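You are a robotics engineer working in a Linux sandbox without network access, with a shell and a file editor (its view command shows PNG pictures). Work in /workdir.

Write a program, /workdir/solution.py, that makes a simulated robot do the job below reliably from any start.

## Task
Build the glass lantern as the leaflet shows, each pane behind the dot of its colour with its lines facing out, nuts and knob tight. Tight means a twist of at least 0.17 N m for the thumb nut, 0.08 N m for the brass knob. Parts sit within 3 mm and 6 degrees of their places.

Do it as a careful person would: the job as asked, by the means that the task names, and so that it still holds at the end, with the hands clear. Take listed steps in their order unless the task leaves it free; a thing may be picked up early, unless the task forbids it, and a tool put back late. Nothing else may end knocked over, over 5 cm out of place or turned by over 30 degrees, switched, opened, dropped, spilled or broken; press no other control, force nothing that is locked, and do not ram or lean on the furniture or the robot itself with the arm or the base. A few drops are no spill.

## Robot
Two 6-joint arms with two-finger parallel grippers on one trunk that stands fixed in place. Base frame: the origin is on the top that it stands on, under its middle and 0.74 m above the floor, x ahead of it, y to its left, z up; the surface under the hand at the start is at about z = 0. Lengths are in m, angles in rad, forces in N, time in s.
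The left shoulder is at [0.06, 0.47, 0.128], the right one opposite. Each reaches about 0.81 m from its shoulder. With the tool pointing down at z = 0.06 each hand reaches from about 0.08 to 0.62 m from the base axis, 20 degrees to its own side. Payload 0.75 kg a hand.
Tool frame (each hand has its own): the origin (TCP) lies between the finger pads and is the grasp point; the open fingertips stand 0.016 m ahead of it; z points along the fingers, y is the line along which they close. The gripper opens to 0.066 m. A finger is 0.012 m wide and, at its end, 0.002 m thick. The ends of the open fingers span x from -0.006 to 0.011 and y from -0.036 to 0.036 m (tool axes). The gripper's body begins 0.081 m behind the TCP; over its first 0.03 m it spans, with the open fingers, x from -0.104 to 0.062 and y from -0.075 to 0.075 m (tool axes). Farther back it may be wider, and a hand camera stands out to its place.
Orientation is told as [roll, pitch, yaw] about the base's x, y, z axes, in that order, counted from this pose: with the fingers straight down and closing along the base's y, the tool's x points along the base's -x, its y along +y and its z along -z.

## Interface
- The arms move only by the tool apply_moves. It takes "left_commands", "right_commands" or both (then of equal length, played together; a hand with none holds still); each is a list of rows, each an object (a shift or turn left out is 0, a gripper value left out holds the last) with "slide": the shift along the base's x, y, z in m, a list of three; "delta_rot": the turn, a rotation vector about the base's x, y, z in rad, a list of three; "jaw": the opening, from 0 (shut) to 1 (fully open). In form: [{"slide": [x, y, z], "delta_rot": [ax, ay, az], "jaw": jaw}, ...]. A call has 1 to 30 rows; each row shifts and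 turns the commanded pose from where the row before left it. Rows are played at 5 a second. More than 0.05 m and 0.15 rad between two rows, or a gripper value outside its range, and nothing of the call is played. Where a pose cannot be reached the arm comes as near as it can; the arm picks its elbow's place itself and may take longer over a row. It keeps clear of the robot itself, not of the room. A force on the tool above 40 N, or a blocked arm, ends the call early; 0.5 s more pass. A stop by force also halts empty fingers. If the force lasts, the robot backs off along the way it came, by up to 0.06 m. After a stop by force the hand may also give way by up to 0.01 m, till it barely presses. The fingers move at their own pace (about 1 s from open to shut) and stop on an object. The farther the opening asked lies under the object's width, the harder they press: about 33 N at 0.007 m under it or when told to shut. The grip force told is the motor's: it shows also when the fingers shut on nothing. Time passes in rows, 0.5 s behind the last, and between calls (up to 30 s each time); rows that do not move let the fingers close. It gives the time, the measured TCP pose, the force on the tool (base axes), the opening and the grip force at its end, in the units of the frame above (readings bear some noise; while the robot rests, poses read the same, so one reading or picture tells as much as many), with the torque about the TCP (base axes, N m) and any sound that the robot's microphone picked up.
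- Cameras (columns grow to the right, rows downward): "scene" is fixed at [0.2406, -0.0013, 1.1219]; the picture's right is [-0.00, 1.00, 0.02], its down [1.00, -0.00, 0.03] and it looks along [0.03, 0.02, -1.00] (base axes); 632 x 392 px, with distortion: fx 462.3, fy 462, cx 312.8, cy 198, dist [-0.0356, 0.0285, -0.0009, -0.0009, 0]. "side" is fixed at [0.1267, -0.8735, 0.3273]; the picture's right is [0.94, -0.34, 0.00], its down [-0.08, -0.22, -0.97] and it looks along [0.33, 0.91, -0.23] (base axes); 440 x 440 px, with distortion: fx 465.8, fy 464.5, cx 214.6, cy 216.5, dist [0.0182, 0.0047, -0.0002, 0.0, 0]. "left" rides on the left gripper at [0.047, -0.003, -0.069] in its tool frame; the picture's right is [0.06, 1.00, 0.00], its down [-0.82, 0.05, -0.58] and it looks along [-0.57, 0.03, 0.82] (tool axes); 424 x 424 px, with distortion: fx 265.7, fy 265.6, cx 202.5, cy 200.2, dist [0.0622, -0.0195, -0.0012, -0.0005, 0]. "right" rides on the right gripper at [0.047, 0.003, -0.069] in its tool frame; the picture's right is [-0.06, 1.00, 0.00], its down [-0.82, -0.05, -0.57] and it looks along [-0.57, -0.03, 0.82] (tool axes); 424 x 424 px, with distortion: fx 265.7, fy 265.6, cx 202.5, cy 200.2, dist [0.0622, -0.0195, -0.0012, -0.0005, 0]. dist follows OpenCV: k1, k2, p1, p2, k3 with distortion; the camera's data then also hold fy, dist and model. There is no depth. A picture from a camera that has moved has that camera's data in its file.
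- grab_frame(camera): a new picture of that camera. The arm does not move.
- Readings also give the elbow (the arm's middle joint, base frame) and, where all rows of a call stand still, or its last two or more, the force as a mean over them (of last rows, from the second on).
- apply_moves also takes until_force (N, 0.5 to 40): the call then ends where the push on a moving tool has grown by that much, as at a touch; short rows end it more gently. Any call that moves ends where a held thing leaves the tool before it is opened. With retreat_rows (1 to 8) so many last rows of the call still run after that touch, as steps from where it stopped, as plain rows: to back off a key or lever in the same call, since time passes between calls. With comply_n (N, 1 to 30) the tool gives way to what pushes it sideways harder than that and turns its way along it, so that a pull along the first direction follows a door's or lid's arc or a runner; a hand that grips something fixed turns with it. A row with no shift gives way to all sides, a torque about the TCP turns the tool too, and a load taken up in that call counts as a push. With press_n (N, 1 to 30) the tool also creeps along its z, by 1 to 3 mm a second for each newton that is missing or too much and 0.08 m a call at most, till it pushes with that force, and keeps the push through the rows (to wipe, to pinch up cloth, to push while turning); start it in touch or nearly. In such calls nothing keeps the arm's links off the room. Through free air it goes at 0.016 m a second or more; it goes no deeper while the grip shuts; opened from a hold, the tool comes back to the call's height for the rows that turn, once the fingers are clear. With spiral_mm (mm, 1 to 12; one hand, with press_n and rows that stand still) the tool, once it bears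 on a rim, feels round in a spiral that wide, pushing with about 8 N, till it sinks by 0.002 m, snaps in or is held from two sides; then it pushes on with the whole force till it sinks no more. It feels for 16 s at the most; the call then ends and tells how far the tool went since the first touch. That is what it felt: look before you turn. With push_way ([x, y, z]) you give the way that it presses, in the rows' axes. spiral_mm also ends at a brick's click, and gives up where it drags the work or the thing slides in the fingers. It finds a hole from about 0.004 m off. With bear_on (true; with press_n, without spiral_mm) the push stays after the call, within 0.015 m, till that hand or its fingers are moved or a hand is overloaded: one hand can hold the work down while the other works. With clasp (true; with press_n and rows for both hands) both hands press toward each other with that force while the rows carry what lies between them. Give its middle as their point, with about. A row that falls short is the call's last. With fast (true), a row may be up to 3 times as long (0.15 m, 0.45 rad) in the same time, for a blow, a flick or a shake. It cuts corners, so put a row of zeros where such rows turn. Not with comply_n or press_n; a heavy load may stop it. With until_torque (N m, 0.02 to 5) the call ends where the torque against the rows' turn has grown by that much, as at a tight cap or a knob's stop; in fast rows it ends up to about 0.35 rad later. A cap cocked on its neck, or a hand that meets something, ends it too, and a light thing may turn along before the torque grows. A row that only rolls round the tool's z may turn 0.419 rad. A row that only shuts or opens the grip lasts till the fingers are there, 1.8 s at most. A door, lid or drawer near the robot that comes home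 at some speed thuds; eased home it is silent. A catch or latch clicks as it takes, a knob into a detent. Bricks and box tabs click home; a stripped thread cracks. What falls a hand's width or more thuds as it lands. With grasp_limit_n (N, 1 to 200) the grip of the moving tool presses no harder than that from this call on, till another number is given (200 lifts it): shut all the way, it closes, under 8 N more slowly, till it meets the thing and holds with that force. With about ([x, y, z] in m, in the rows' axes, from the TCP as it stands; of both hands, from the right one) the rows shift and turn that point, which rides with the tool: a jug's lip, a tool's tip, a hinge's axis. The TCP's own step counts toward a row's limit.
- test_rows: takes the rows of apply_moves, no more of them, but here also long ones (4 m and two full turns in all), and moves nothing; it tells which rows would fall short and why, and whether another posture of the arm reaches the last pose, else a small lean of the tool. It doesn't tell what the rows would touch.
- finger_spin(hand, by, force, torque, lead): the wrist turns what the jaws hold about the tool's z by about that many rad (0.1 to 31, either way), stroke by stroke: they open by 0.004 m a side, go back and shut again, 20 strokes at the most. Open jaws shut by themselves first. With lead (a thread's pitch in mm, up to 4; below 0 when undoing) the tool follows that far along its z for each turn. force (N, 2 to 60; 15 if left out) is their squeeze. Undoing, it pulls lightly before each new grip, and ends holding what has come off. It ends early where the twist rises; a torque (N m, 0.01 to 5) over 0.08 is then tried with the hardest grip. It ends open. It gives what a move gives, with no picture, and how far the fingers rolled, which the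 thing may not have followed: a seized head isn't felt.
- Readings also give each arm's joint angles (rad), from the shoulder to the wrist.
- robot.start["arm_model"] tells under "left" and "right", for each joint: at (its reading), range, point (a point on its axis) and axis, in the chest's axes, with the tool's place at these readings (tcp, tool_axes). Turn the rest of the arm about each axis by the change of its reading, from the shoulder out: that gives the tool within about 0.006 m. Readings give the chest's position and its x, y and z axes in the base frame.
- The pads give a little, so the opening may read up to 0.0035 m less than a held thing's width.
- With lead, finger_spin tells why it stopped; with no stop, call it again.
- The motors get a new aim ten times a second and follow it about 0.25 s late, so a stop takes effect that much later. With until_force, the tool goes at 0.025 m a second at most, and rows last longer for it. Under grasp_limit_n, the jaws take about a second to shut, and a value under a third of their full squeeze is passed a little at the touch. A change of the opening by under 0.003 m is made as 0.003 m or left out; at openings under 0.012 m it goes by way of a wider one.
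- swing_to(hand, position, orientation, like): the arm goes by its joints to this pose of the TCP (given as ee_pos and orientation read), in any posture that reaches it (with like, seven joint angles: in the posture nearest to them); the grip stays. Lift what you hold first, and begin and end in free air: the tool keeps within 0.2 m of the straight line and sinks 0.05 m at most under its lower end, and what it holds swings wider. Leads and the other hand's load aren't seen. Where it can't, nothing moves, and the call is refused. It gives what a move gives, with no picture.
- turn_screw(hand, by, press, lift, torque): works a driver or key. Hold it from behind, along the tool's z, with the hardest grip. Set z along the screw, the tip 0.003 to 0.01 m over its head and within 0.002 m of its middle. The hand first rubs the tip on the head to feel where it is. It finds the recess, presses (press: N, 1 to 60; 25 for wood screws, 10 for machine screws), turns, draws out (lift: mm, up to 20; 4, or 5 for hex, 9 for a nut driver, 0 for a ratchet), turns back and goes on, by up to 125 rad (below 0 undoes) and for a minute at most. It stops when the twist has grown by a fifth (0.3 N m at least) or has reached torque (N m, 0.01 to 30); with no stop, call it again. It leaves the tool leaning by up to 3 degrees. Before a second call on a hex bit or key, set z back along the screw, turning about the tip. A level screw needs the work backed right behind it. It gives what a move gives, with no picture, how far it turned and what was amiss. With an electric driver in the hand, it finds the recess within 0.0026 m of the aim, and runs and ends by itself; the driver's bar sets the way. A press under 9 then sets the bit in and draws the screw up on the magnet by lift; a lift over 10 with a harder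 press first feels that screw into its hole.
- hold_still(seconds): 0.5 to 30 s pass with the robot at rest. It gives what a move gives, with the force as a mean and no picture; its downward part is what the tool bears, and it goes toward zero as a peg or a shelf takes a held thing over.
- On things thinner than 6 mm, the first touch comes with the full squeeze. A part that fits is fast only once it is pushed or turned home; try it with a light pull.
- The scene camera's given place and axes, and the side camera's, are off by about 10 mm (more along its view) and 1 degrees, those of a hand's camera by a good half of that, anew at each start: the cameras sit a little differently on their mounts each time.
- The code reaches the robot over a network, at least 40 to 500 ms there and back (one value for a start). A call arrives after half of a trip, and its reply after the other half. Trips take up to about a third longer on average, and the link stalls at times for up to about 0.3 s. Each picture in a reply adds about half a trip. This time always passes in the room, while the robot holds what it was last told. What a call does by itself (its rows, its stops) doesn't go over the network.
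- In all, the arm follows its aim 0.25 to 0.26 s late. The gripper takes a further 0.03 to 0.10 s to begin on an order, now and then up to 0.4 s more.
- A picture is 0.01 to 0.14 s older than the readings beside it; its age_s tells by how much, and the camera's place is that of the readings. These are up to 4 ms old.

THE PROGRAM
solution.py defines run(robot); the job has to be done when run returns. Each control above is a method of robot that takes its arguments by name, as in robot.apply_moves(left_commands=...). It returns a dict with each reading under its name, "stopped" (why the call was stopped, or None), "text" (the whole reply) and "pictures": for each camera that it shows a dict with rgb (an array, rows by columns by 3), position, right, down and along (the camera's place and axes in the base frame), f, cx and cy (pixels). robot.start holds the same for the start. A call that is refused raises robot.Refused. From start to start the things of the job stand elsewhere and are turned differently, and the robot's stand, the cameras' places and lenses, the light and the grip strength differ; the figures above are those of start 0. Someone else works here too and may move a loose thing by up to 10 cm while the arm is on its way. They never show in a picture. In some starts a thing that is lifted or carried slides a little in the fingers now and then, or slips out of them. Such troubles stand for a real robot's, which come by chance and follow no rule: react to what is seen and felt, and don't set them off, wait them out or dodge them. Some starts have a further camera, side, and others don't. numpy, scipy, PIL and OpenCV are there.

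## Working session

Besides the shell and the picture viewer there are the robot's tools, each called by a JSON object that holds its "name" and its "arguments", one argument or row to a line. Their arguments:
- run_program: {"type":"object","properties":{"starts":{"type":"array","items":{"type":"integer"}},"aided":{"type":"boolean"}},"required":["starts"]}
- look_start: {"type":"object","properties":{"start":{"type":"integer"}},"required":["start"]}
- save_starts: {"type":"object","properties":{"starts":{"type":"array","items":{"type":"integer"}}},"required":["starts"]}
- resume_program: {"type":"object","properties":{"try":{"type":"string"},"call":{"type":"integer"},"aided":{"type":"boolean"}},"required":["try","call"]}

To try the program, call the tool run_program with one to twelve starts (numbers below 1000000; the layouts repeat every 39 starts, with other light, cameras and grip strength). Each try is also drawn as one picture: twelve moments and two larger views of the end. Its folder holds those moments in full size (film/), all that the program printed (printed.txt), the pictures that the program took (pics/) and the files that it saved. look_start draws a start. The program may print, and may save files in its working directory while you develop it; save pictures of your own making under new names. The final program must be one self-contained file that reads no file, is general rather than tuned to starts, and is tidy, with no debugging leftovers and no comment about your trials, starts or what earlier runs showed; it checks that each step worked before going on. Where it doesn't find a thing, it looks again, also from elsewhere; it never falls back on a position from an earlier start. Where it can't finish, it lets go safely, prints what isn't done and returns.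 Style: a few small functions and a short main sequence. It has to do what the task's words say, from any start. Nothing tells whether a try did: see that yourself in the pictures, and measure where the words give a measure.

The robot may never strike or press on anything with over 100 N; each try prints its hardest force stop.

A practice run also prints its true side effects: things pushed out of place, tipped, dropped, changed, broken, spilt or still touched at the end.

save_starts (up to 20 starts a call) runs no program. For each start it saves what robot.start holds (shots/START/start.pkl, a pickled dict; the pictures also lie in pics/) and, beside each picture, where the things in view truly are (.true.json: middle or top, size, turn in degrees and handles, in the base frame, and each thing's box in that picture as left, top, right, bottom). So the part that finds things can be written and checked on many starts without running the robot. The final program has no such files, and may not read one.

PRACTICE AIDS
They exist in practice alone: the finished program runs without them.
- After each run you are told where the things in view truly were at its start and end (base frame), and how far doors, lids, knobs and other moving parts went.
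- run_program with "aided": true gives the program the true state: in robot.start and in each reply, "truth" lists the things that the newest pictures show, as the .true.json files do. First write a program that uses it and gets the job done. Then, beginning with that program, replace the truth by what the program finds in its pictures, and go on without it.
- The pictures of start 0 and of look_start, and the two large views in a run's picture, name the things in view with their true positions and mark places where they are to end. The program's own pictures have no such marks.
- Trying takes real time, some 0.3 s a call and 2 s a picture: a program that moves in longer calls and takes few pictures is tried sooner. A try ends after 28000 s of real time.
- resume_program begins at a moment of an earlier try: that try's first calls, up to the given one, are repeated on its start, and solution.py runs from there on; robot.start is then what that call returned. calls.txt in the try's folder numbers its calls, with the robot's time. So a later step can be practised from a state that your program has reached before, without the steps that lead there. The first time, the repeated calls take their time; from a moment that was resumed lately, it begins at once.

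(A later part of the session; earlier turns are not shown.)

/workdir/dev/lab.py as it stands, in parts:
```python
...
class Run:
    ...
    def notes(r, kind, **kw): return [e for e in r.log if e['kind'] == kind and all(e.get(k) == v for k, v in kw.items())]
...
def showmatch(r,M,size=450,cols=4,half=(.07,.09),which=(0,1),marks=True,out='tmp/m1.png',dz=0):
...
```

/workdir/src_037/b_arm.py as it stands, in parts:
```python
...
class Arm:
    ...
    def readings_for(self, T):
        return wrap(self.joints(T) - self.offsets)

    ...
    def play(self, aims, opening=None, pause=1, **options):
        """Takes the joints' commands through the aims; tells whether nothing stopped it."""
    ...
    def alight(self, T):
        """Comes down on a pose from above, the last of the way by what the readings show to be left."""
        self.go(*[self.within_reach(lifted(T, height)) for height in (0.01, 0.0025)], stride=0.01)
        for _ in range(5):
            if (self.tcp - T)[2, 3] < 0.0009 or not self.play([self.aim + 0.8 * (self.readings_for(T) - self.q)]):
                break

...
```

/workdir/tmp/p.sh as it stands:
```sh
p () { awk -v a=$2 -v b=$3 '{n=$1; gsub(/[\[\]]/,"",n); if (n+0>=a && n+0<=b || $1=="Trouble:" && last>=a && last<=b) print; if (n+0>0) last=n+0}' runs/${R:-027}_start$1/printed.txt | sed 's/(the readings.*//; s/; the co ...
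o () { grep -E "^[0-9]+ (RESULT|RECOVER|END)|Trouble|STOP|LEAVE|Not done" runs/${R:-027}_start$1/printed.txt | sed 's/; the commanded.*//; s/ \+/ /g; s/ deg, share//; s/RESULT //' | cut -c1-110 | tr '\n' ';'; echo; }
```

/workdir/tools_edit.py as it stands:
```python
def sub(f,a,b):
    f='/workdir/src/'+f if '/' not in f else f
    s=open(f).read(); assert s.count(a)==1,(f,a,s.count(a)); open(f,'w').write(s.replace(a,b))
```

```bash
cd /workdir; ls runs | tail -16; . tmp/p.sh; export R=038; for s in 7 24 200 201; do echo "== $s"; grep -E "^[0-9]+ (RESULT|RECOVER|END|SABOTAGE|STOCK|SETTLE|SHIFTED)|Trouble|STOP|LEAVE|Not done" runs/038_start$s/printed.txt | sed 's/; the commanded.*//; s/ \+/ /g; s/ deg, share//; s/RESULT //' | cut -c1-100 | tr '\n' ';'; echo; done
```

```text
035_start154
035_start160
036_start200
036_start201
036_start202
036_start203
036_start204
036_start205
036_start206
036_start207
036_start208
036_start209
038_start200
038_start201
038_start24
038_start7
== 7
100 STOCK complete 49s ring(567,257,15) cap(415,-335,0) candle(606,-450,-2) cup(443,36,-2) nut(182,2;112 SABOTAGE release cup [-0.0139 0.0015 -0. ] 0.012;Trouble: let fall;118 RECOVER;190 STOCK complete 30s ring(567,256,16) cap(416,-334,0) candle(604,-450,0) cup(204,-19,22) nut(221,1;Trouble: the fingers do not get round the cup;244 RECOVER;316 STOCK complete 36s ring(567,257,16) cap(416,-336,-3) candle(606,-450,0) cup(205,-17,21) nut(221,; [350] STOP apply_moves stopped in row 2 (left hand): the force on the tool passed its limit at 42 N; [355] STOP apply_moves stopped in row 2 (left hand): the force on the tool passed its limit at 42 N; [361] STOP apply_moves stopped in row 2 (left hand): the force on the tool passed its limit at 49 N; [367] STOP apply_moves stopped in row 2 (left hand): the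 force on the tool passed its limit at 42 N;Trouble: the fingers do not get round the cup;368 RECOVER;439 STOCK complete 38s ring(567,257,15) cap(416,-335,-1) candle(604,-449,0) cup(209,-22,21) nut(221,;452 SABOTAGE release cup [0.0107 0.0278 0. ] 0.012;Trouble: let fall;458 RECOVER;530 STOCK complete 25s ring(567,257,16) cap(417,-336,-1) candle(606,-450,-2) cup(214,10,23) nut(241,;571 cup [-0.2 -1.2 -0.5] 0.0 0.83;599 candle [ 0.6 0.1 -0.2] 0.0 0.87;630 post 1 [-0.1 -0.2 -0.4] -0.1 0.89;630 SABOTAGE wrong yaw;Trouble: the post is no longer as it was seen;633 RECOVER;704 STOCK complete 30s ring(567,257,17) cap(417,-334,-1) nut(221,199,13) nut(242,139,15) nut(182,244;736 post 2 [-0.2 -0.6 -0.4] 0.6 0.95;Trouble: pretended;747 RECOVER;771 SABOTAGE left on rod, turned;Trouble: left on the rod;772 RECOVER;849 STOCK complete 25s ring(567,257,15) cap(417,-336,-1) nut(181,244,13) nut(240,139,13) nut(220,200;858 post 3 [-0.9 -0.7 4.8] 53.1 0.96;858 SETTLE post 3;873 post 3 [-1.1 -0.3 4.7] 13.3 0.89;873 SETTLE post 3;896 post 3 [-0.5 0. -0.3] 0.3 0.90;930 post 4 [-0.5 -0.2 -0.1] -0.5 0.96;Trouble: pretended;940 RECOVER;Trouble: pretended;944 RECOVER;1024 STOCK complete 30s ring(567,257,15) cap(416,-335,-1) nut(220,200,14) nut(181,244,14) nut(241,14;1062 post 5 [ 0.7 0.9 -0.4] 0.7 0.95;1095 post 6 [ 0.2 0.2 -0.3] 0.9 0.93;1106 SABOTAGE release top ring [ 0.0052 -0.0046 -0. ] 0.02;Trouble: let fall;1112 RECOVER;1189 STOCK complete 22s ring(204,-28,142) cap(416,-336,-2) nut(181,244,14) nut(220,200,14) nut(240,1;1222 top ring [-0.2 0.1 0.1] -0.1 0.94;1233 SABOTAGE release cap [-0.0206 0.0078 -0. ] 0.012;Trouble: let fall;1239 RECOVER;1311 STOCK complete 14s cap(191,-36,135) nut(181,244,14) nut(220,200,14) nut(240,140,13) knob(336,-3;1337 cap [-0.1 -0.5 -0.8] 0.0 0.94;1344 END ;
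== 24
100 STOCK complete 42s ring(606,344,17) cap(389,-110,-1) candle(167,-178,0) cup(448,37,0) nut(197,30;231 STOCK complete 36s ring(606,344,17) cap(389,-110,0) candle(168,-178,0) cup(449,37,0) nut(177,250;242 SABOTAGE release cup [-0.0133 0.0039 -0. ] 0.012;Trouble: let fall;248 RECOVER;320 STOCK complete 38s ring(606,343,17) cap(390,-111,0) candle(168,-178,0) cup(191,-20,22) nut(177,2;336 SABOTAGE release cup [0.029 0.0069 0. ] 0.012;Trouble: let fall;342 RECOVER;414 STOCK complete 38s ring(606,344,17) cap(390,-110,0) candle(168,-178,0) cup(216,-45,21) nut(197,3;Trouble: the cup does not go in;589 RECOVER;Trouble: the cup does not go in;753 RECOVER;837 STOCK complete 30s ring(606,343,17) cap(390,-110,0) candle(168,-178,0) cup(109,-285,-1) nut(217,;865 cup [ 0.2 -0.2 -0.3] 0.0 0.79;893 candle [ 1.2 -0.2 0.1] 0.0 0.91;924 post 1 [ 0.1 0.1 -0.9] 0.7 0.88;924 SABOTAGE wrong yaw;Trouble: the post is no longer as it was seen;927 RECOVER;998 STOCK complete 32s ring(606,343,17) cap(390,-110,0) nut(177,250,14) nut(197,306,14) nut(217,363,;1032 post 2 [ 0.2 0.4 -0. ] -1.9 0.79;Trouble: pretended;1042 RECOVER;1066 SABOTAGE left on rod, turned;Trouble: left on the rod;1067 RECOVER;1144 STOCK complete 27s ring(606,344,17) cap(390,-110,0) nut(177,250,14) nut(197,307,14) nut(217,363;1153 post 3 [-1.1 -1.1 4.8] 51.4 0.79;1153 SETTLE post 3;1168 post 3 [-0.3 -0.4 -0.3] 0.9 0.81;1202 post 4 [-0.3 -0.1 0.2] 0.3 0.95;Trouble: pretended;1216 RECOVER;Trouble: pretended;1220 RECOVER;1300 STOCK complete 26s ring(606,344,17) cap(390,-110,0) nut(216,364,14) nut(197,307,14) nut(177,250;1344 post 5 [-0.3 -0.1 -0.4] -1.5 0.95;1381 post 6 [ 0.2 0.6 -0.3] -1.1 0.91;1395 SABOTAGE release top ring [-0.0053 -0.0045 0. ] 0.02;Trouble: let fall;1401 RECOVER;1478 STOCK complete 23s ring(192,-27,142) cap(390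,-111,0) nut(177,251,14) nut(196,307,14) nut(216,36;1507 top ring [-0.7 0.1 0.1] 0.3 0.89;1518 SABOTAGE release cap [-0.0214 -0.0051 -0. ] 0.012;Trouble: let fall;1524 RECOVER;1596 STOCK complete 16s cap(181,-41,135) nut(216,364,15) nut(196,307,15) nut(177,251,15) knob(518,-3;1623 cap [-0.5 0.6 -0.6] 0.0 0.94;1630 END ;
== 200
100 STOCK complete 56s ring(577,317,15) cap(429,-324,0) candle(184,-120,0) cup(362,-65,-1) nut(218,2;121 SHIFTED candle [ 0.184 -0.121] [ 0.125 -0.187];234 STOCK complete 42s ring(577,317,15) cap(430,-324,0) candle(124,-188,0) cup(361,-66,0) nut(220,20;244 SABOTAGE release cup [-0.0111 -0.0086 0. ] 0.012;Trouble: let fall;250 RECOVER;322 STOCK complete 35s ring(578,317,15) cap(429,-324,0) candle(124,-187,0) cup(191,-35,22) nut(197,3;337 SABOTAGE release cup [-0.0112 -0.0278 0. ] 0.012;Trouble: let fall;343 RECOVER;415 STOCK complete 29s ring(578,317,15) cap(430,-324,0) candle(124,-187,0) cup(184,-65,21) nut(218,2;453 cup [ 1.2 0.4 -0.4] 0.0 0.69;497 candle [-0. -0.6 0.5] 0.0 0.87;537 post 1 [ 0.1 0.3 -0.3] -2.5 0.85;537 SABOTAGE wrong yaw;Trouble: the post is no longer as it was seen;540 RECOVER;611 STOCK complete 35s ring(578,318,14) cap(430,-324,0) nut(219,204,12) nut(197,322,13) nut(217,278,;655 post 2 [ 0.4 -0.8 -0.2] 1.4 0.78;Trouble: pretended;664 RECOVER;688 SABOTAGE left on rod, turned;Trouble: left on the rod;689 RECOVER;766 STOCK complete 31s ring(577,318,15) cap(429,-324,0) nut(197,323,13) nut(218,205,13) nut(216,278,;775 post 3 [-0.8 0.1 4.6] 49.9 0.82;775 SETTLE post 3;794 post 3 [-0.2 -0.3 -0.4] 5.0 0.84;828 post 4 [-0.3 0.2 0.6] 0.5 0.94;Trouble: pretended;840 RECOVER;Trouble: pretended;844 RECOVER;925 STOCK complete 26s ring(578,317,15) cap(429,-324,0) nut(218,205,13) nut(216,278,13) nut(196,323,;958 post 5 [0.3 0.5 0.2] -0.3 0.94;993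 post 6 [ 0.4 0.4 -0.1] -0.4 0.83;1011 SABOTAGE release top ring [-0.0068 0.0015 0. ] 0.02;Trouble: let fall;1017 RECOVER;1094 STOCK complete 21s ring(189,-26,141) cap(430,-324,0) nut(218,205,13) nut(196,323,13) nut(216,27;Trouble: the top ring sticks;1138 RECOVER;1221 STOCK complete 27s ring(188,-28,141) cap(429,-324,0) nut(218,205,13) nut(195,323,14) nut(216,27;1250 top ring [-0.1 -0.4 0.3] 0.7 0.82;1261 SABOTAGE release cap [-0.0205 0.0079 -0. ] 0.012;Trouble: let fall;1267 RECOVER;1339 STOCK complete 16s cap(176,-39,134) nut(218,205,14) nut(196,323,13) nut(216,278,12) knob(509,-3;1370 cap [-0.5 0.6 -0.7] 0.0 0.90;1377 END ;
== 201
107 STOCK complete 48s ring(535,366,16) cap(393,-150,0) candle(241,-90,0) cup(238,61,-1) nut(256,336;129 SHIFTED candle [ 0.241 -0.09 ] [ 0.557 -0.348];154 SHIFTED cup [0.239 0.061] [0.126 0.114];298 STOCK complete 39s ring(535,366,17) cap(393,-150,0) candle(557,-347,0) cup(125,114,0) nut(243,21;310 SABOTAGE release cup [0.0083 0.0113 0. ] 0.012;Trouble: let fall;316 RECOVER;388 STOCK complete 38s ring(536,366,17) cap(394,-150,0) candle(557,-347,0) cup(221,-15,23) nut(250,2;398 SABOTAGE release cup [ 0.0178 0.0241 -0. ] 0.012;Trouble: let fall;404 RECOVER;476 STOCK complete 28s ring(535,366,17) cap(393,-149,0) candle(556,-347,0) cup(231,13,23) nut(244,21;516 cup [ 0.3 0.2 -0.3] 0.0 0.74;544 candle [ 0.2 0.4 -0.1] 0.0 0.92;576 post 1 [ 0.7 -0.3 -0.2] -0.7 0.88;576 SABOTAGE wrong yaw;Trouble: the post is no longer as it was seen;579 RECOVER;650 STOCK complete 32s ring(536,366,17) cap(394,-150,0) nut(250,276,15) nut(256,335,15) nut(243,216,;683 post 2 [ 0.1 -0.4 -0. ] -1.0 0.87;Trouble: pretended;695 RECOVER;718 SABOTAGE left on rod, turned;Trouble: left on the rod;719 RECOVER;796 STOCK complete 27s ring(535,366,17) cap(393,-150,0) nut(242,216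,13) nut(249,276,14) nut(256,336,;805 post 3 [-0.5 -0.7 5.1] 51.8 0.84;805 SETTLE post 3;823 post 3 [-0. -0.9 0.2] 2.8 0.86;860 post 4 [0. 0.7 0.4] 1.0 0.90;Trouble: pretended;872 RECOVER;Trouble: pretended;876 RECOVER;956 STOCK complete 25s ring(535,366,17) cap(393,-150,0) nut(249,276,14) nut(242,216,13) nut(255,336,;994 post 5 [0.3 0.9 0.2] 0.4 0.97;1026 post 6 [ 0.3 0.3 -0.1] 0.4 0.86;1038 SABOTAGE release top ring [-0.0061 -0.0035 0. ] 0.02;Trouble: let fall;1044 RECOVER;1121 STOCK complete 22s ring(212,-21,141) cap(393,-149,0) nut(242,217,14) nut(254,336,15) nut(248,27;1156 top ring [-0.2 -0.3 0.7] -0.1 0.88;1167 SABOTAGE release cap [-0.0201 -0.0089 0. ] 0.012;Trouble: let fall;1173 RECOVER;1245 STOCK complete 13s cap(203,-41,134) nut(248,276,14) nut(254,335,14) nut(242,216,13) knob(426,-3;1269 cap [-0.1 -1.3 -0.7] 0.0 0.90;1276 END ;
```

```bash
cd /workdir; . tmp/p.sh; export R=038; W=150 p 7 190 245; echo; W=150 p 7 316 368 | head -30; echo ======; W=150 p 24 414 470
```

```text
 190 LANTERN -0.7 0.2 -0.2 0 0 0 1s
190 STOCK complete 30s ring(567,256,16) cap(416,-334,0) candle(604,-450,0) cup(204,-19,22) nut(221,199,13) nut(182,244,13) nut(242,140,13) knob(336,-3
190 ---- cup
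 190 plan cup right cost 1.05 lean 0.00 q5 -0.05 -> -0.44 (2.7s)
 192 loose/take cup 0.55 n[134] 0.2 0 1.4 0 0 0
 195 loose/close_in cup 0.44 n[134] 0.1 0.2 -1.8 0 0 0
 202 loose/close_in cup 0.38 n[134] 0 -0.2 0.3 0 0 0
 209 loose/close_in cup 0.39 n[134] 0.1 -0.1 0.3 0 0 0
 216 loose/close_in cup 0.39 n[134] 0.1 0 0.1 0 0 0
 223 loose/close_in cup 0.41 n[134] 0.1 0.4 -0.6 0 0 0
 230 loose/close_in cup 0.41 n[134] 0.1 -0.1 -0.2 0 0 0
 237 loose/close_in cup 0.39 n[134] 0 0.1 -0.3 0 0 0
 244 loose/close_in cup 0.39 n[134] 0.1 0 0 0 0 0
 244 grip cup opening 0.0660 off -1.0 0.6 -6.4 
Trouble: the fingers do not get round the cup
244 RECOVER

 316 LANTERN 0.2 0.2 0.9 0 0 0 1s
316 STOCK complete 36s ring(567,257,16) cap(416,-336,-3) candle(606,-450,0) cup(205,-17,21) nut(221,199,14) nut(182,244,14) nut(241,139,13) knob(337,-
316 ---- cup
 316 plan cup left cost 1.28 lean -0.12 q5 1.16 -> -0.66 (3.6s)
 320 loose/take cup 0.48 n[122] 10.0 -0.9 -5.8 0 0 0
 323 loose/close_in cup 0.55 n[84] 1.2 -0.5 -5.4 0 0 0
 330 loose/close_in cup 0.52 n[84] 0.5 0.1 -1.2 0 0 0
 337 loose/close_in cup 0.72 n[82] 0.5 -0.1 -1.0 0 0 0
 344 loose/close_in cup 0.66 n[82] 0 0 -0.4 0 0 0
 [350] STOP apply_moves stopped in row 2 (left hand): the force on the tool passed its limit at 42 N 
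 351 loose/close_in cup 0.65 n[82] -0.2 -0.1 -0.4 0 0 0
 [355] STOP apply_moves stopped in row 2 (left hand): the force on the tool passed its limit at 42 N 
 356 loose/close_in cup 0.60 n[82] -0.1 -0.3 0 0 0 0
 [361] STOP apply_moves stopped in row 2 (left hand): the force on the tool passed its limit at 49 N 
 362 loose/close_in cup 0.65 n[82] 0.2 0 -0.1 0 0 0
 [367] STOP apply_moves stopped in row 2 (left hand): the force on the tool passed its limit at 42 N 
 368 loose/close_in cup 0.69 n[82] 0.1 0 0 0 0 0
 368 grip cup opening 0.0656 off -2.8 3.4 -10.7 
Trouble: the fingers do not get round the cup
368 RECOVER
======
 414 LANTERN 0.7 0.1 -0.1 0 0 0.2 1s
414 STOCK complete 38s ring(606,344,17) cap(390,-110,0) candle(168,-178,0) cup(216,-45,21) nut(197,307,14) nut(217,363,14) nut(177,250,15) knob(518,-3
414 ---- cup
 414 plan cup right cost 1.25 lean -0.12 q5 -0.10 -> -0.07 (3.1s)
 416 loose/take cup 0.69 n[137] -2.6 0.7 4.1 0 0 0
 419 loose/close_in cup 0.77 n[137] -0.1 0.4 -0.3 0 0 0
 422 loose/close_in cup 0.74 n[137] 0.3 0.3 0 0 0 0
 423 grip cup opening 0.0481 off 1.5 -3.9 1.8 
 426 WATCH left d 0.250 dip 0.45 skew 0.25 along 0.72 lean 0.62 (4.3s)
 428 M hover 0.59/237 L 0.84/553 off -0.6 -0.4 138.3 0 tilt 2.9 1.2 | part -1.2 -0.4 0.2
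 428 held/hover cup 0.66 n[126, 111] -0.3 0.1 0 0.4 0.9 0
 428 M hover 0.66/237 L 0.84/553 off -1.0 -0.2 138.3 0 tilt 3.4 2.4 | part -0.1 0 0
 432 M line_up 0.74/208 L 0.83/400 off 0.9 0.2 8.3 0 tilt 0.1 0.2 | part 0 0.2 -0.2
 432 LINED probe [0. 0.] off [0.87 0.2 3.27] turn 0 tilt [0.1 0.2] [1.2 0.7 5.9]
 435 M lower 0.80/212 L 0.81/388 off 1.0 3.5 6.6 0 tilt 1.4 0.1 | part 0 -0.1 0.1
 438 M line_up 0.76/209 L 0.86/397 off -0.1 0.6 8.7 0 tilt 0.1 0 | part 0 0.1 -0.1
 438 LINED probe [0. 0.] off [-0.15 0.58 3.71] turn 0 tilt [ 0.1 -0. ] [1.1 2.2 4.8]
 441 M lower 0.77/212 L 0.81/390 off 0.1 3.5 6.9 0 tilt 1.0 -0.2 | part 0 -0.2 0.1
 444 WATCH left d 0.280 dip 0.45 skew -1.00 along 0.87 lean 0.62 (4.1s)
 446 M hover 0.64/241 L 0.87/557 off 1.2 0.6 141.1 0 tilt -0.1 -0.1 | part 0 -0.2 0.2
 446 held/hover cup 0.64 n[126, 114] 0 0 0 0 -0.1 0
 446 M hover 0.65/241 L 0.87/557 off 1.2 0.6 141.1 0 tilt -0.1 -0.2 | part 0 0 0
 450 M line_up 0.78/207 L 0.85/406 off 0.2 -0.1 7.8 0 tilt -0.3 -0.1 | part 0.2 0.1 -0.2
 450 LINED probe [0. 0.] off [ 0.21 -0.12 2.84] turn 0 tilt [-0.3 -0.1] [0.8 1.3 5.1]
 453 M lower 0.79/202 L 0.82/390 off 0.5 2.8 6.7 0 tilt 0.7 -0.3 | part 0 0 0
 456 M line_up 0.79/207 L 0.82/397 off 1.1 1.6 7.0 0 tilt -0.1 -0.1 | part 0 0 0
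 459 M line_up 0.79/206 L 0.83/398 off -0.4 0.7 8.4 0 tilt -0.2 0.2 | part -0.1 -0.1 0.1
 459 LINED probe [0. 1.] off [-0.36 0.75 3.43] turn 0 tilt [-0.2 0.2] [0.3 2.1 5. ]
 462 M lower 0.78/201 L 0.83/394 off -0.3 2.7 6.3 0 tilt 0.5 0.1 | part 0 0 0
 465 M line_up 0.78/212 L 0.82/414 off 1.2 -1.7 7.2 0 tilt -0.3 -0.2 | part 0 -0.1 0
 468 M line_up 0.77/209 L 0.82/410 off -0.5 -2.0 8.3 0 tilt 0 -0.1 | part 0.1 0 0
 468 LINED probe [-0. -1.] off [-0.49 -2.02 3.27] turn 0 tilt [-0. -0.1] [-0.1 2.3 6.4]
```

```bash
cd /workdir; . tmp/p.sh; export R=038; W=150 p 200 1094 1140; cat dev/lab.py
```

```text
 1094 LANTERN 0.8 -1.8 -1.8 0 0 -0.2 5s
1094 STOCK complete 21s ring(189,-26,141) cap(430,-324,0) nut(218,205,13) nut(196,323,13) nut(216,279,14) knob(509,-316,-1)
1094 ---- top ring
 1094 plan ring right cost 0.00 lean 0.00 q5 -0.02 -> -0.03 (0.0s)
 1096 loose/take ring 0.86 n[150] 0.8 0.2 0.4 0 0 -0.1
 1098 loose/close_in ring 0.82 n[129] -0.2 0.1 0.4 0 0 0
 1101 loose/close_in ring 0.81 n[106] 0.3 0 0.1 0 0 0
 1104 loose/close_in ring 0.85 n[110] -0.3 0 0 0 0 0.1
 1105 grip ring opening 0.0563 off 0.1 0.3 -0.8 
 1108 WATCH left d 0.225 dip 0.30 skew -1.00 along 0.83 lean 0.62 (4.0s)
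 1110 M hover 0.81/291 L 0.69/663 off -4.8 -2.8 46.8 -2.4 tilt -0.5 0 | part 0.2 -4.3 0.5
 1113 M line_up 0.80/276 L 0.65/395 off -1.2 -0.3 18.9 0.2 tilt -0.4 -0.2 | part 0.1 -0.1 0.3
 1116 M line_up 0.84/274 L 0.69/393 off -0.9 -0.7 18.7 -0.3 tilt -0.1 0.1 | part 0 0.1 0
 1119 M line_up 0.84/270 L 0.65/403 off -0.1 0 21.8 0.1 tilt -0.1 0.1 | part 0 -0.1 0
 1119 LINED probe [0. 0.] off [-0.14 -0.03 4.78] turn 0.1 tilt [-0.1 0.1] [0.7 1.6 3.5]
 1122 M lower 0.85/259 L 0.61/392 off -0.8 0.4 12.7 0.2 tilt 3.8 -0.3 | part -0.1 0.5 -0.1
 1125 M lower 0.86/248 L 0.73/282 off 0.5 0.6 7.4 0.2 tilt -0.2 -0.3 | part -0.1 0 0.1
 1128 M lower 0.84/245 L 0.74/282 off 0.6 0.9 7.5 0.1 tilt -0.3 -0.2 | part 0.1 -0.3 0.6
 1131 M lower 0.84/248 L 0.72/281 off 0.7 0.6 7.7 0.4 tilt -0.2 -0.3 | part 0 -0.3 0.4
 1134 M lower 0.85/246 L 0.74/281 off 1.0 0.6 7.7 0.4 tilt -0.2 -0.3 | part 0.1 -0.4 0.8
 1137 M lower 0.85/246 L 0.72/281 off 1.0 0.8 7.8 0.4 tilt -0.2 -0.3 | part 0 -0.1 0.4
Trouble: the top ring sticks
1138 RECOVER
import pickle, glob, numpy as np, cv2, sys
import solution as s
from solution import *
from tools import *
np.set_printoptions(precision=4, suppress=True, linewidth=170)
MM = np.array([1e3, 1e3, 1e3, 57.3, 57.3, 57.3])
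class Run:
    def __init__(r, d):
        G = pickle.load(open(glob.glob(f'runs/{d}*/log.pkl')[0] if not d.endswith('.pkl') else d, 'rb')) if 'start' not in d else pickle.load(open(f'runs/{d}/log.pkl','rb'))
        r.log = G['log']; r.start = G['start']; r.replies = {n: (name, kw, q) for n, name, kw, q in G['replies']}
        for path in glob.glob(f'runs/{d}/replies.pkl'):
            f = open(path, 'rb')
            while f.peek(1): n, name, kw, q = pickle.load(f); r.replies[n] = name, kw, q
    def picture(r, call):
        p = dict(list(r.replies[call][2]['pictures'].values())[0]); p['rgb'] = cv2.imdecode(p['rgb'], 1); return p
    def notes(r, kind, **kw): return [e for e in r.log if e['kind'] == kind and all(e.get(k) == v for k, v in kw.items())]
def canvas(v, sc=2, gamma=.7):
    return cv2.resize((255 * (v.image[..., ::-1].clip(0,255) / 255.) ** gamma).astype(np.uint8), None, fx=sc, fy=sc, interpolation=cv2.INTER_CUBIC)
def dots(im, uv, sc=2, col=(0, 255, 0), r=.9):
    for p in uv:
        if np.all(np.abs(p) < 2000): cv2.circle(im, tuple(int(x) for x in ((p + .5) * sc - .5) * 16), int(16*r), col, -1, cv2.LINE_AA, 4)
    return im
def overlay(v, shape, T, sc=2, im=None, col=(0,255,0)):
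    return dots(canvas(v, sc) if im is None else im, outline_in(v, shape, T)[1], sc, col)
def zoom(v, centre, half, size=400, gamma=.7, marks=()):
    c = v.project(np.array(centre)); k = size / (2 * half)
    A = np.array([[k, 0, size / 2 - k * c[0]], [0, k, size / 2 - k * c[1]]])
    im = cv2.warpAffine((255 * (v.image[..., ::-1].clip(0,255) / 255.) ** gamma).astype(np.uint8), A, (size, size), flags=cv2.INTER_CUBIC)
    for uv, col in zip(marks, [(0,255,0),(255,0,255),(255,255,0)]):
        for p in uv @ A[:, :2].T + A[:, 2]:
            if np.all(np.abs(p) < 2000): cv2.circle(im, tuple(int(x) for x in p * 16), 18, col, -1, cv2.LINE_AA, 4)
    return im
def Vw(r,e):
    v=View(r.picture(e['call']));v.pose=e['pose'];v.blinds=fingers(inv(e['pose'])@e['tcp'],e['opening']);return v
def showfits(r,F,size=300,cols=5,out='tmp/m1.png',half=None):
    ims=[];labs=[]
    for f in F:
        v=Vw(r,f['view']);p=Part(f['what'],f['T']);o=solids_of([Part(*x) for x in f['parts']]);uv=outline_in(v,p.shape,p.pose,o)[1]
        al=outline_in(v,p.shape,p.pose)[1] if len(uv)<3 else uv
        lo,hi=(al.min(0),al.max(0)) if len(al) else (np.zeros(2),np.ones(2)*424);c=(lo+hi)/2;P=v.pose[:3,3]+v.rays(c[None])[0]*.1
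        ims.append(zoom(v,P,half or max((hi-lo).max()*.62,25),size,marks=[uv]));labs.append('%d %s %s'%(f['call'],f['tag'],f['what']))
    montage(ims,out,cols,labels=labs)
def survey_views(r):
    cal=r.notes('cal')[0]
    class R: start=r.start
    b=Bench(R)
    for a,(o,m,br) in zip(b.arms,cal['cal']): a.offsets,a.mount,a.bracket=o,m,br
    b.base=Part('base',cal['base']); b.parts.append(b.base)
    V={}
    for e in r.notes('view'):
        v=View(r.picture(e['call'])); a=b.arms[e['side']=='right']; v.told=v.pose; v.arm=a; v.raw=e['pose']
        tcp=a.forward(a.joints(v.told@inv(a.bracket))+a.offsets); v.pose=tcp@a.mount; v.blinds=fingers(tcp,e['opening']); v.call=e['call']
        V.setdefault(e['tag'],[]).append(v)
    return b,V
def pair(r,m):
    V=[]
    for e,P,B in zip(m['views'],m['poses'],m['blinds']):
        v=View(r.picture(e['call'])); v.pose=P; v.blinds=[]
        for pl in B: b=copy.copy(FINGER); b.planes=pl; v.blinds.append(b)
        V.append(v)
    return V
def partsof(m,key='after'):
    P=[]
    for k,T,st in m[key]:
        p=Part(k,T); p.seated=st
        if k=='base': p.shape=Shape(rods_outline,*SHAPES['base'].solids)
        P.append(p)
    return P
def showmatch(r,M,size=450,cols=4,half=(.07,.09),which=(0,1),marks=True,out='tmp/m1.png',dz=0):
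    ims=[];labs=[]
    for m in M:
        P=partsof(m); part=P[m['index']]; c=carry(m['seat'],(m['entry']+dz)*Z)
        for i,v in enumerate(pair(r,m)):
            if i not in which: continue
            U=[outline_in(v,p.shape,p.pose,solids_of(q for q in P if q is not p))[1] for p in [part]+[p for p in P if p.seated and p is not part and p.kind in('base','post','ring','cap')]]
            ims.append(zoom(v,c,min(212,half[i]*265/norm(v.pose[:3,3]-c)),size,marks=[U[0],np.vstack(U[1:])] if marks else [])); labs.append('%d %s %s'%(m['call'],m['tag'],m['name']))
    montage(ims,out,cols,labels=labs)
```

```bash
cd /workdir; cat > tmp/a.py <<'E'
from lab import *
r=Run('038_start200')
M=[m for m in r.notes('match') if 1119<=m['call']<=1137][::2]
showmatch(r,M,size=420,cols=4,half=(.09,.11))
for c in range(1119,1139):
    n,kw,q=r.replies[c]
    if n=='apply_moves': print(c,np.round(q['right_ft_force'],1),np.round(q['right_ee_pos'],4),np.round(q['right_wrist_torque'],2))
E
./py tmp/a.py
```

```text
Traceback (most recent call last):
  File "/workdir/tmp/a.py", line 1, in <module>
    from lab import *
ModuleNotFoundError: No module named 'lab'
```

View /workdir/tmp/m1.png

```text
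The path /workdir/tmp/m1.png does not exist. Please provide a valid path.
```

```bash
cd /workdir; cat py; ls tmp | head -80; sed -i 's/^from lab import/from dev.lab import/' tmp/a.py; ./py tmp/a.py
```

```text
#!/bin/bash
cd /workdir; rm -f tmp/m1.png; PYTHONPATH=$PYTHONPATH:/workdir python3 "$@"
a.py
a2.py
b.py
blob.py
cal200.pkl
cal201.pkl
dry.py
dry0.txt
dry1.txt
dry10.txt
dry100.txt
dry101.txt
dry102.txt
dry103.txt
dry104.txt
dry105.txt
dry106.txt
dry107.txt
dry108.txt
dry109.txt
dry11.txt
dry110.txt
dry111.txt
dry112.txt
dry113.txt
dry114.txt
dry115.txt
dry116.txt
dry117.txt
dry118.txt
dry119.txt
dry12.txt
dry120.txt
dry121.txt
dry122.txt
dry123.txt
dry124.txt
dry125.txt
dry126.txt
dry127.txt
dry128.txt
dry129.txt
dry13.txt
dry130.txt
dry131.txt
dry132.txt
dry133.txt
dry134.txt
dry135.txt
dry136.txt
dry137.txt
dry138.txt
dry14.txt
dry15.txt
dry16.txt
dry17.txt
dry18.txt
dry19.txt
dry2.txt
dry20.txt
dry21.txt
dry22.txt
dry23.txt
dry24.txt
dry25.txt
dry26.txt
dry27.txt
dry28.txt
dry29.txt
dry3.txt
dry30.txt
dry31.txt
dry32.txt
dry33.txt
dry34.txt
dry35.txt
dry36.txt
dry37.txt
dry38.txt
dry4.txt
1120 [ 1.6  6.8 17.4] [ 0.1353 -0.0244  0.1567] [-0.46 -0.1   0.01]
1123 [ 1.9  7.8 22.1] [ 0.135  -0.0236  0.1506] [-0.43 -0.27  0.08]
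1126 [-0.4  3.9 20.8] [ 0.135  -0.0237  0.1504] [-0.47 -0.42  0.09]
1129 [ 0.9  5.2 24.4] [ 0.1351 -0.0241  0.1502] [-0.57 -0.25 -0.02]
1132 [ 0.8  4.1 29.8] [ 0.1349 -0.0241  0.1498] [-0.49 -0.41  0.13]
1135 [ 0.2  4.2 28.3] [ 0.135  -0.0243  0.1494] [-0.51 -0.46  0.11]
1138 [ 0.8  1.7 -9. ] [ 0.1354 -0.0248  0.1692] [ 0.36 -0.11  0.03]
```

View /workdir/tmp/m1.png

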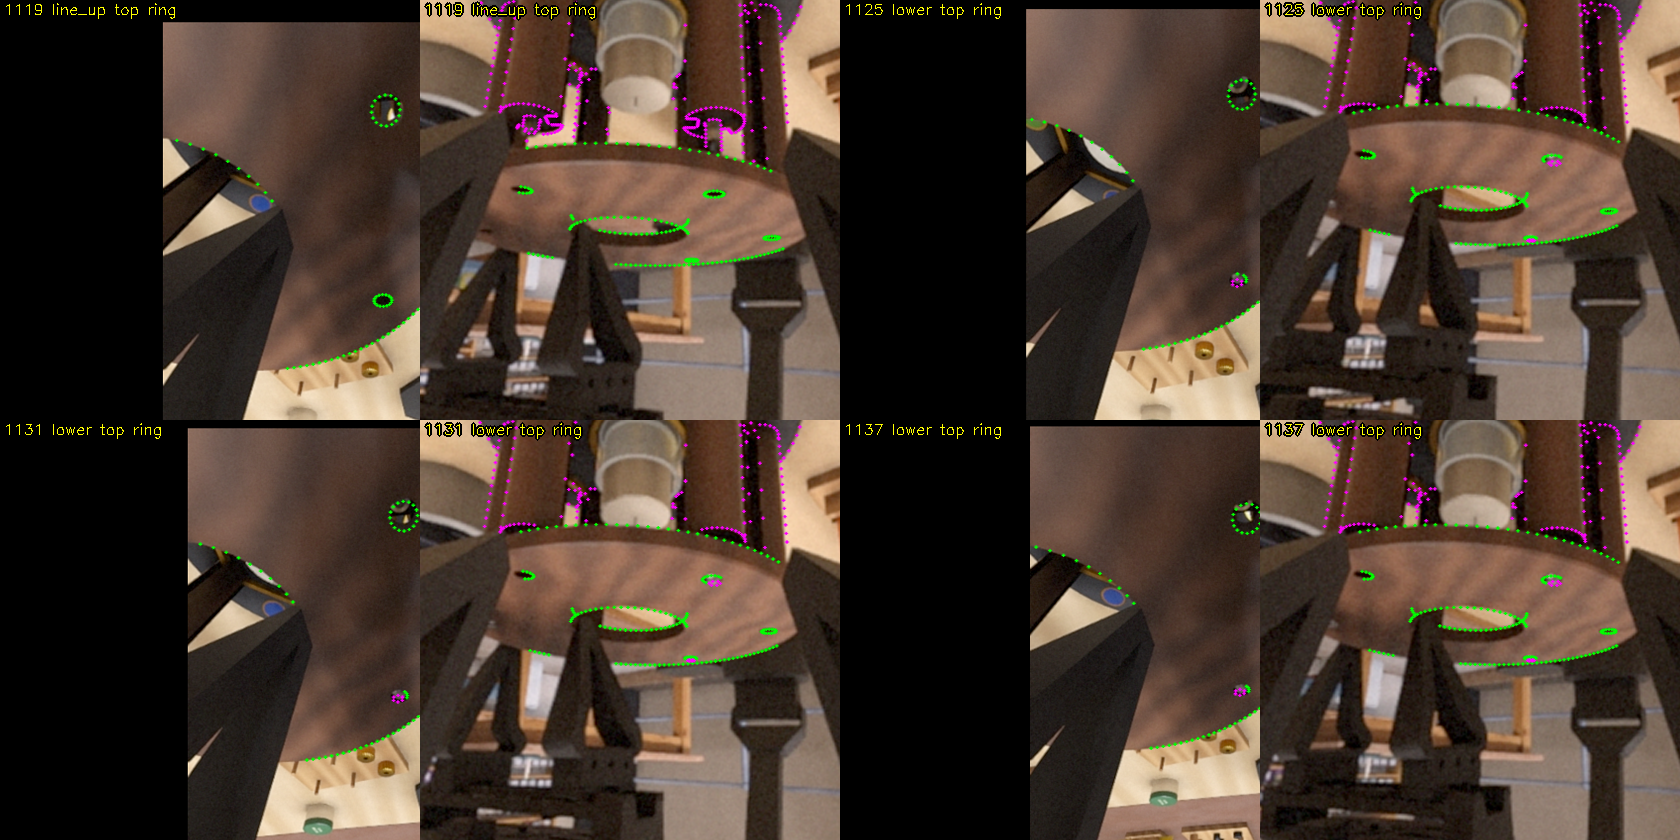

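```bash
cd /workdir; cat > tmp/e.py <<'E'
from tools_edit import sub
sub('src/b_arm.py', '''        """Comes down on a pose from above, the last of the way by what the readings show to be left."""''', '''        """Comes down on a pose from above, the last of the way by what the readings show to be left, unless it is blocked."""''')
sub('src/b_arm.py', '''            if (self.tcp - T)[2, 3] < 0.0009 or not self.play([self.aim + 0.8 * (self.readings_for(T) - self.q)]):''', '''            if not 0.0009 < (self.tcp - T)[2, 3] < 0.008 or not self.play([self.aim + 0.8 * (self.readings_for(T) - self.q)]):''')
E
./py tmp/e.py; ./build.sh dev/hooks.py dev/dev.py; rm -rf src_039; cp -r src src_039; df -h . | tail -1; free -m
```

```text
2346 solution.py
/dev/vda        252G  8.8G   73G  11% /
               total        used        free      shared  buff/cache   available
Mem:            3984         391        3155          13         705        3593
Swap:              0           0           0
```

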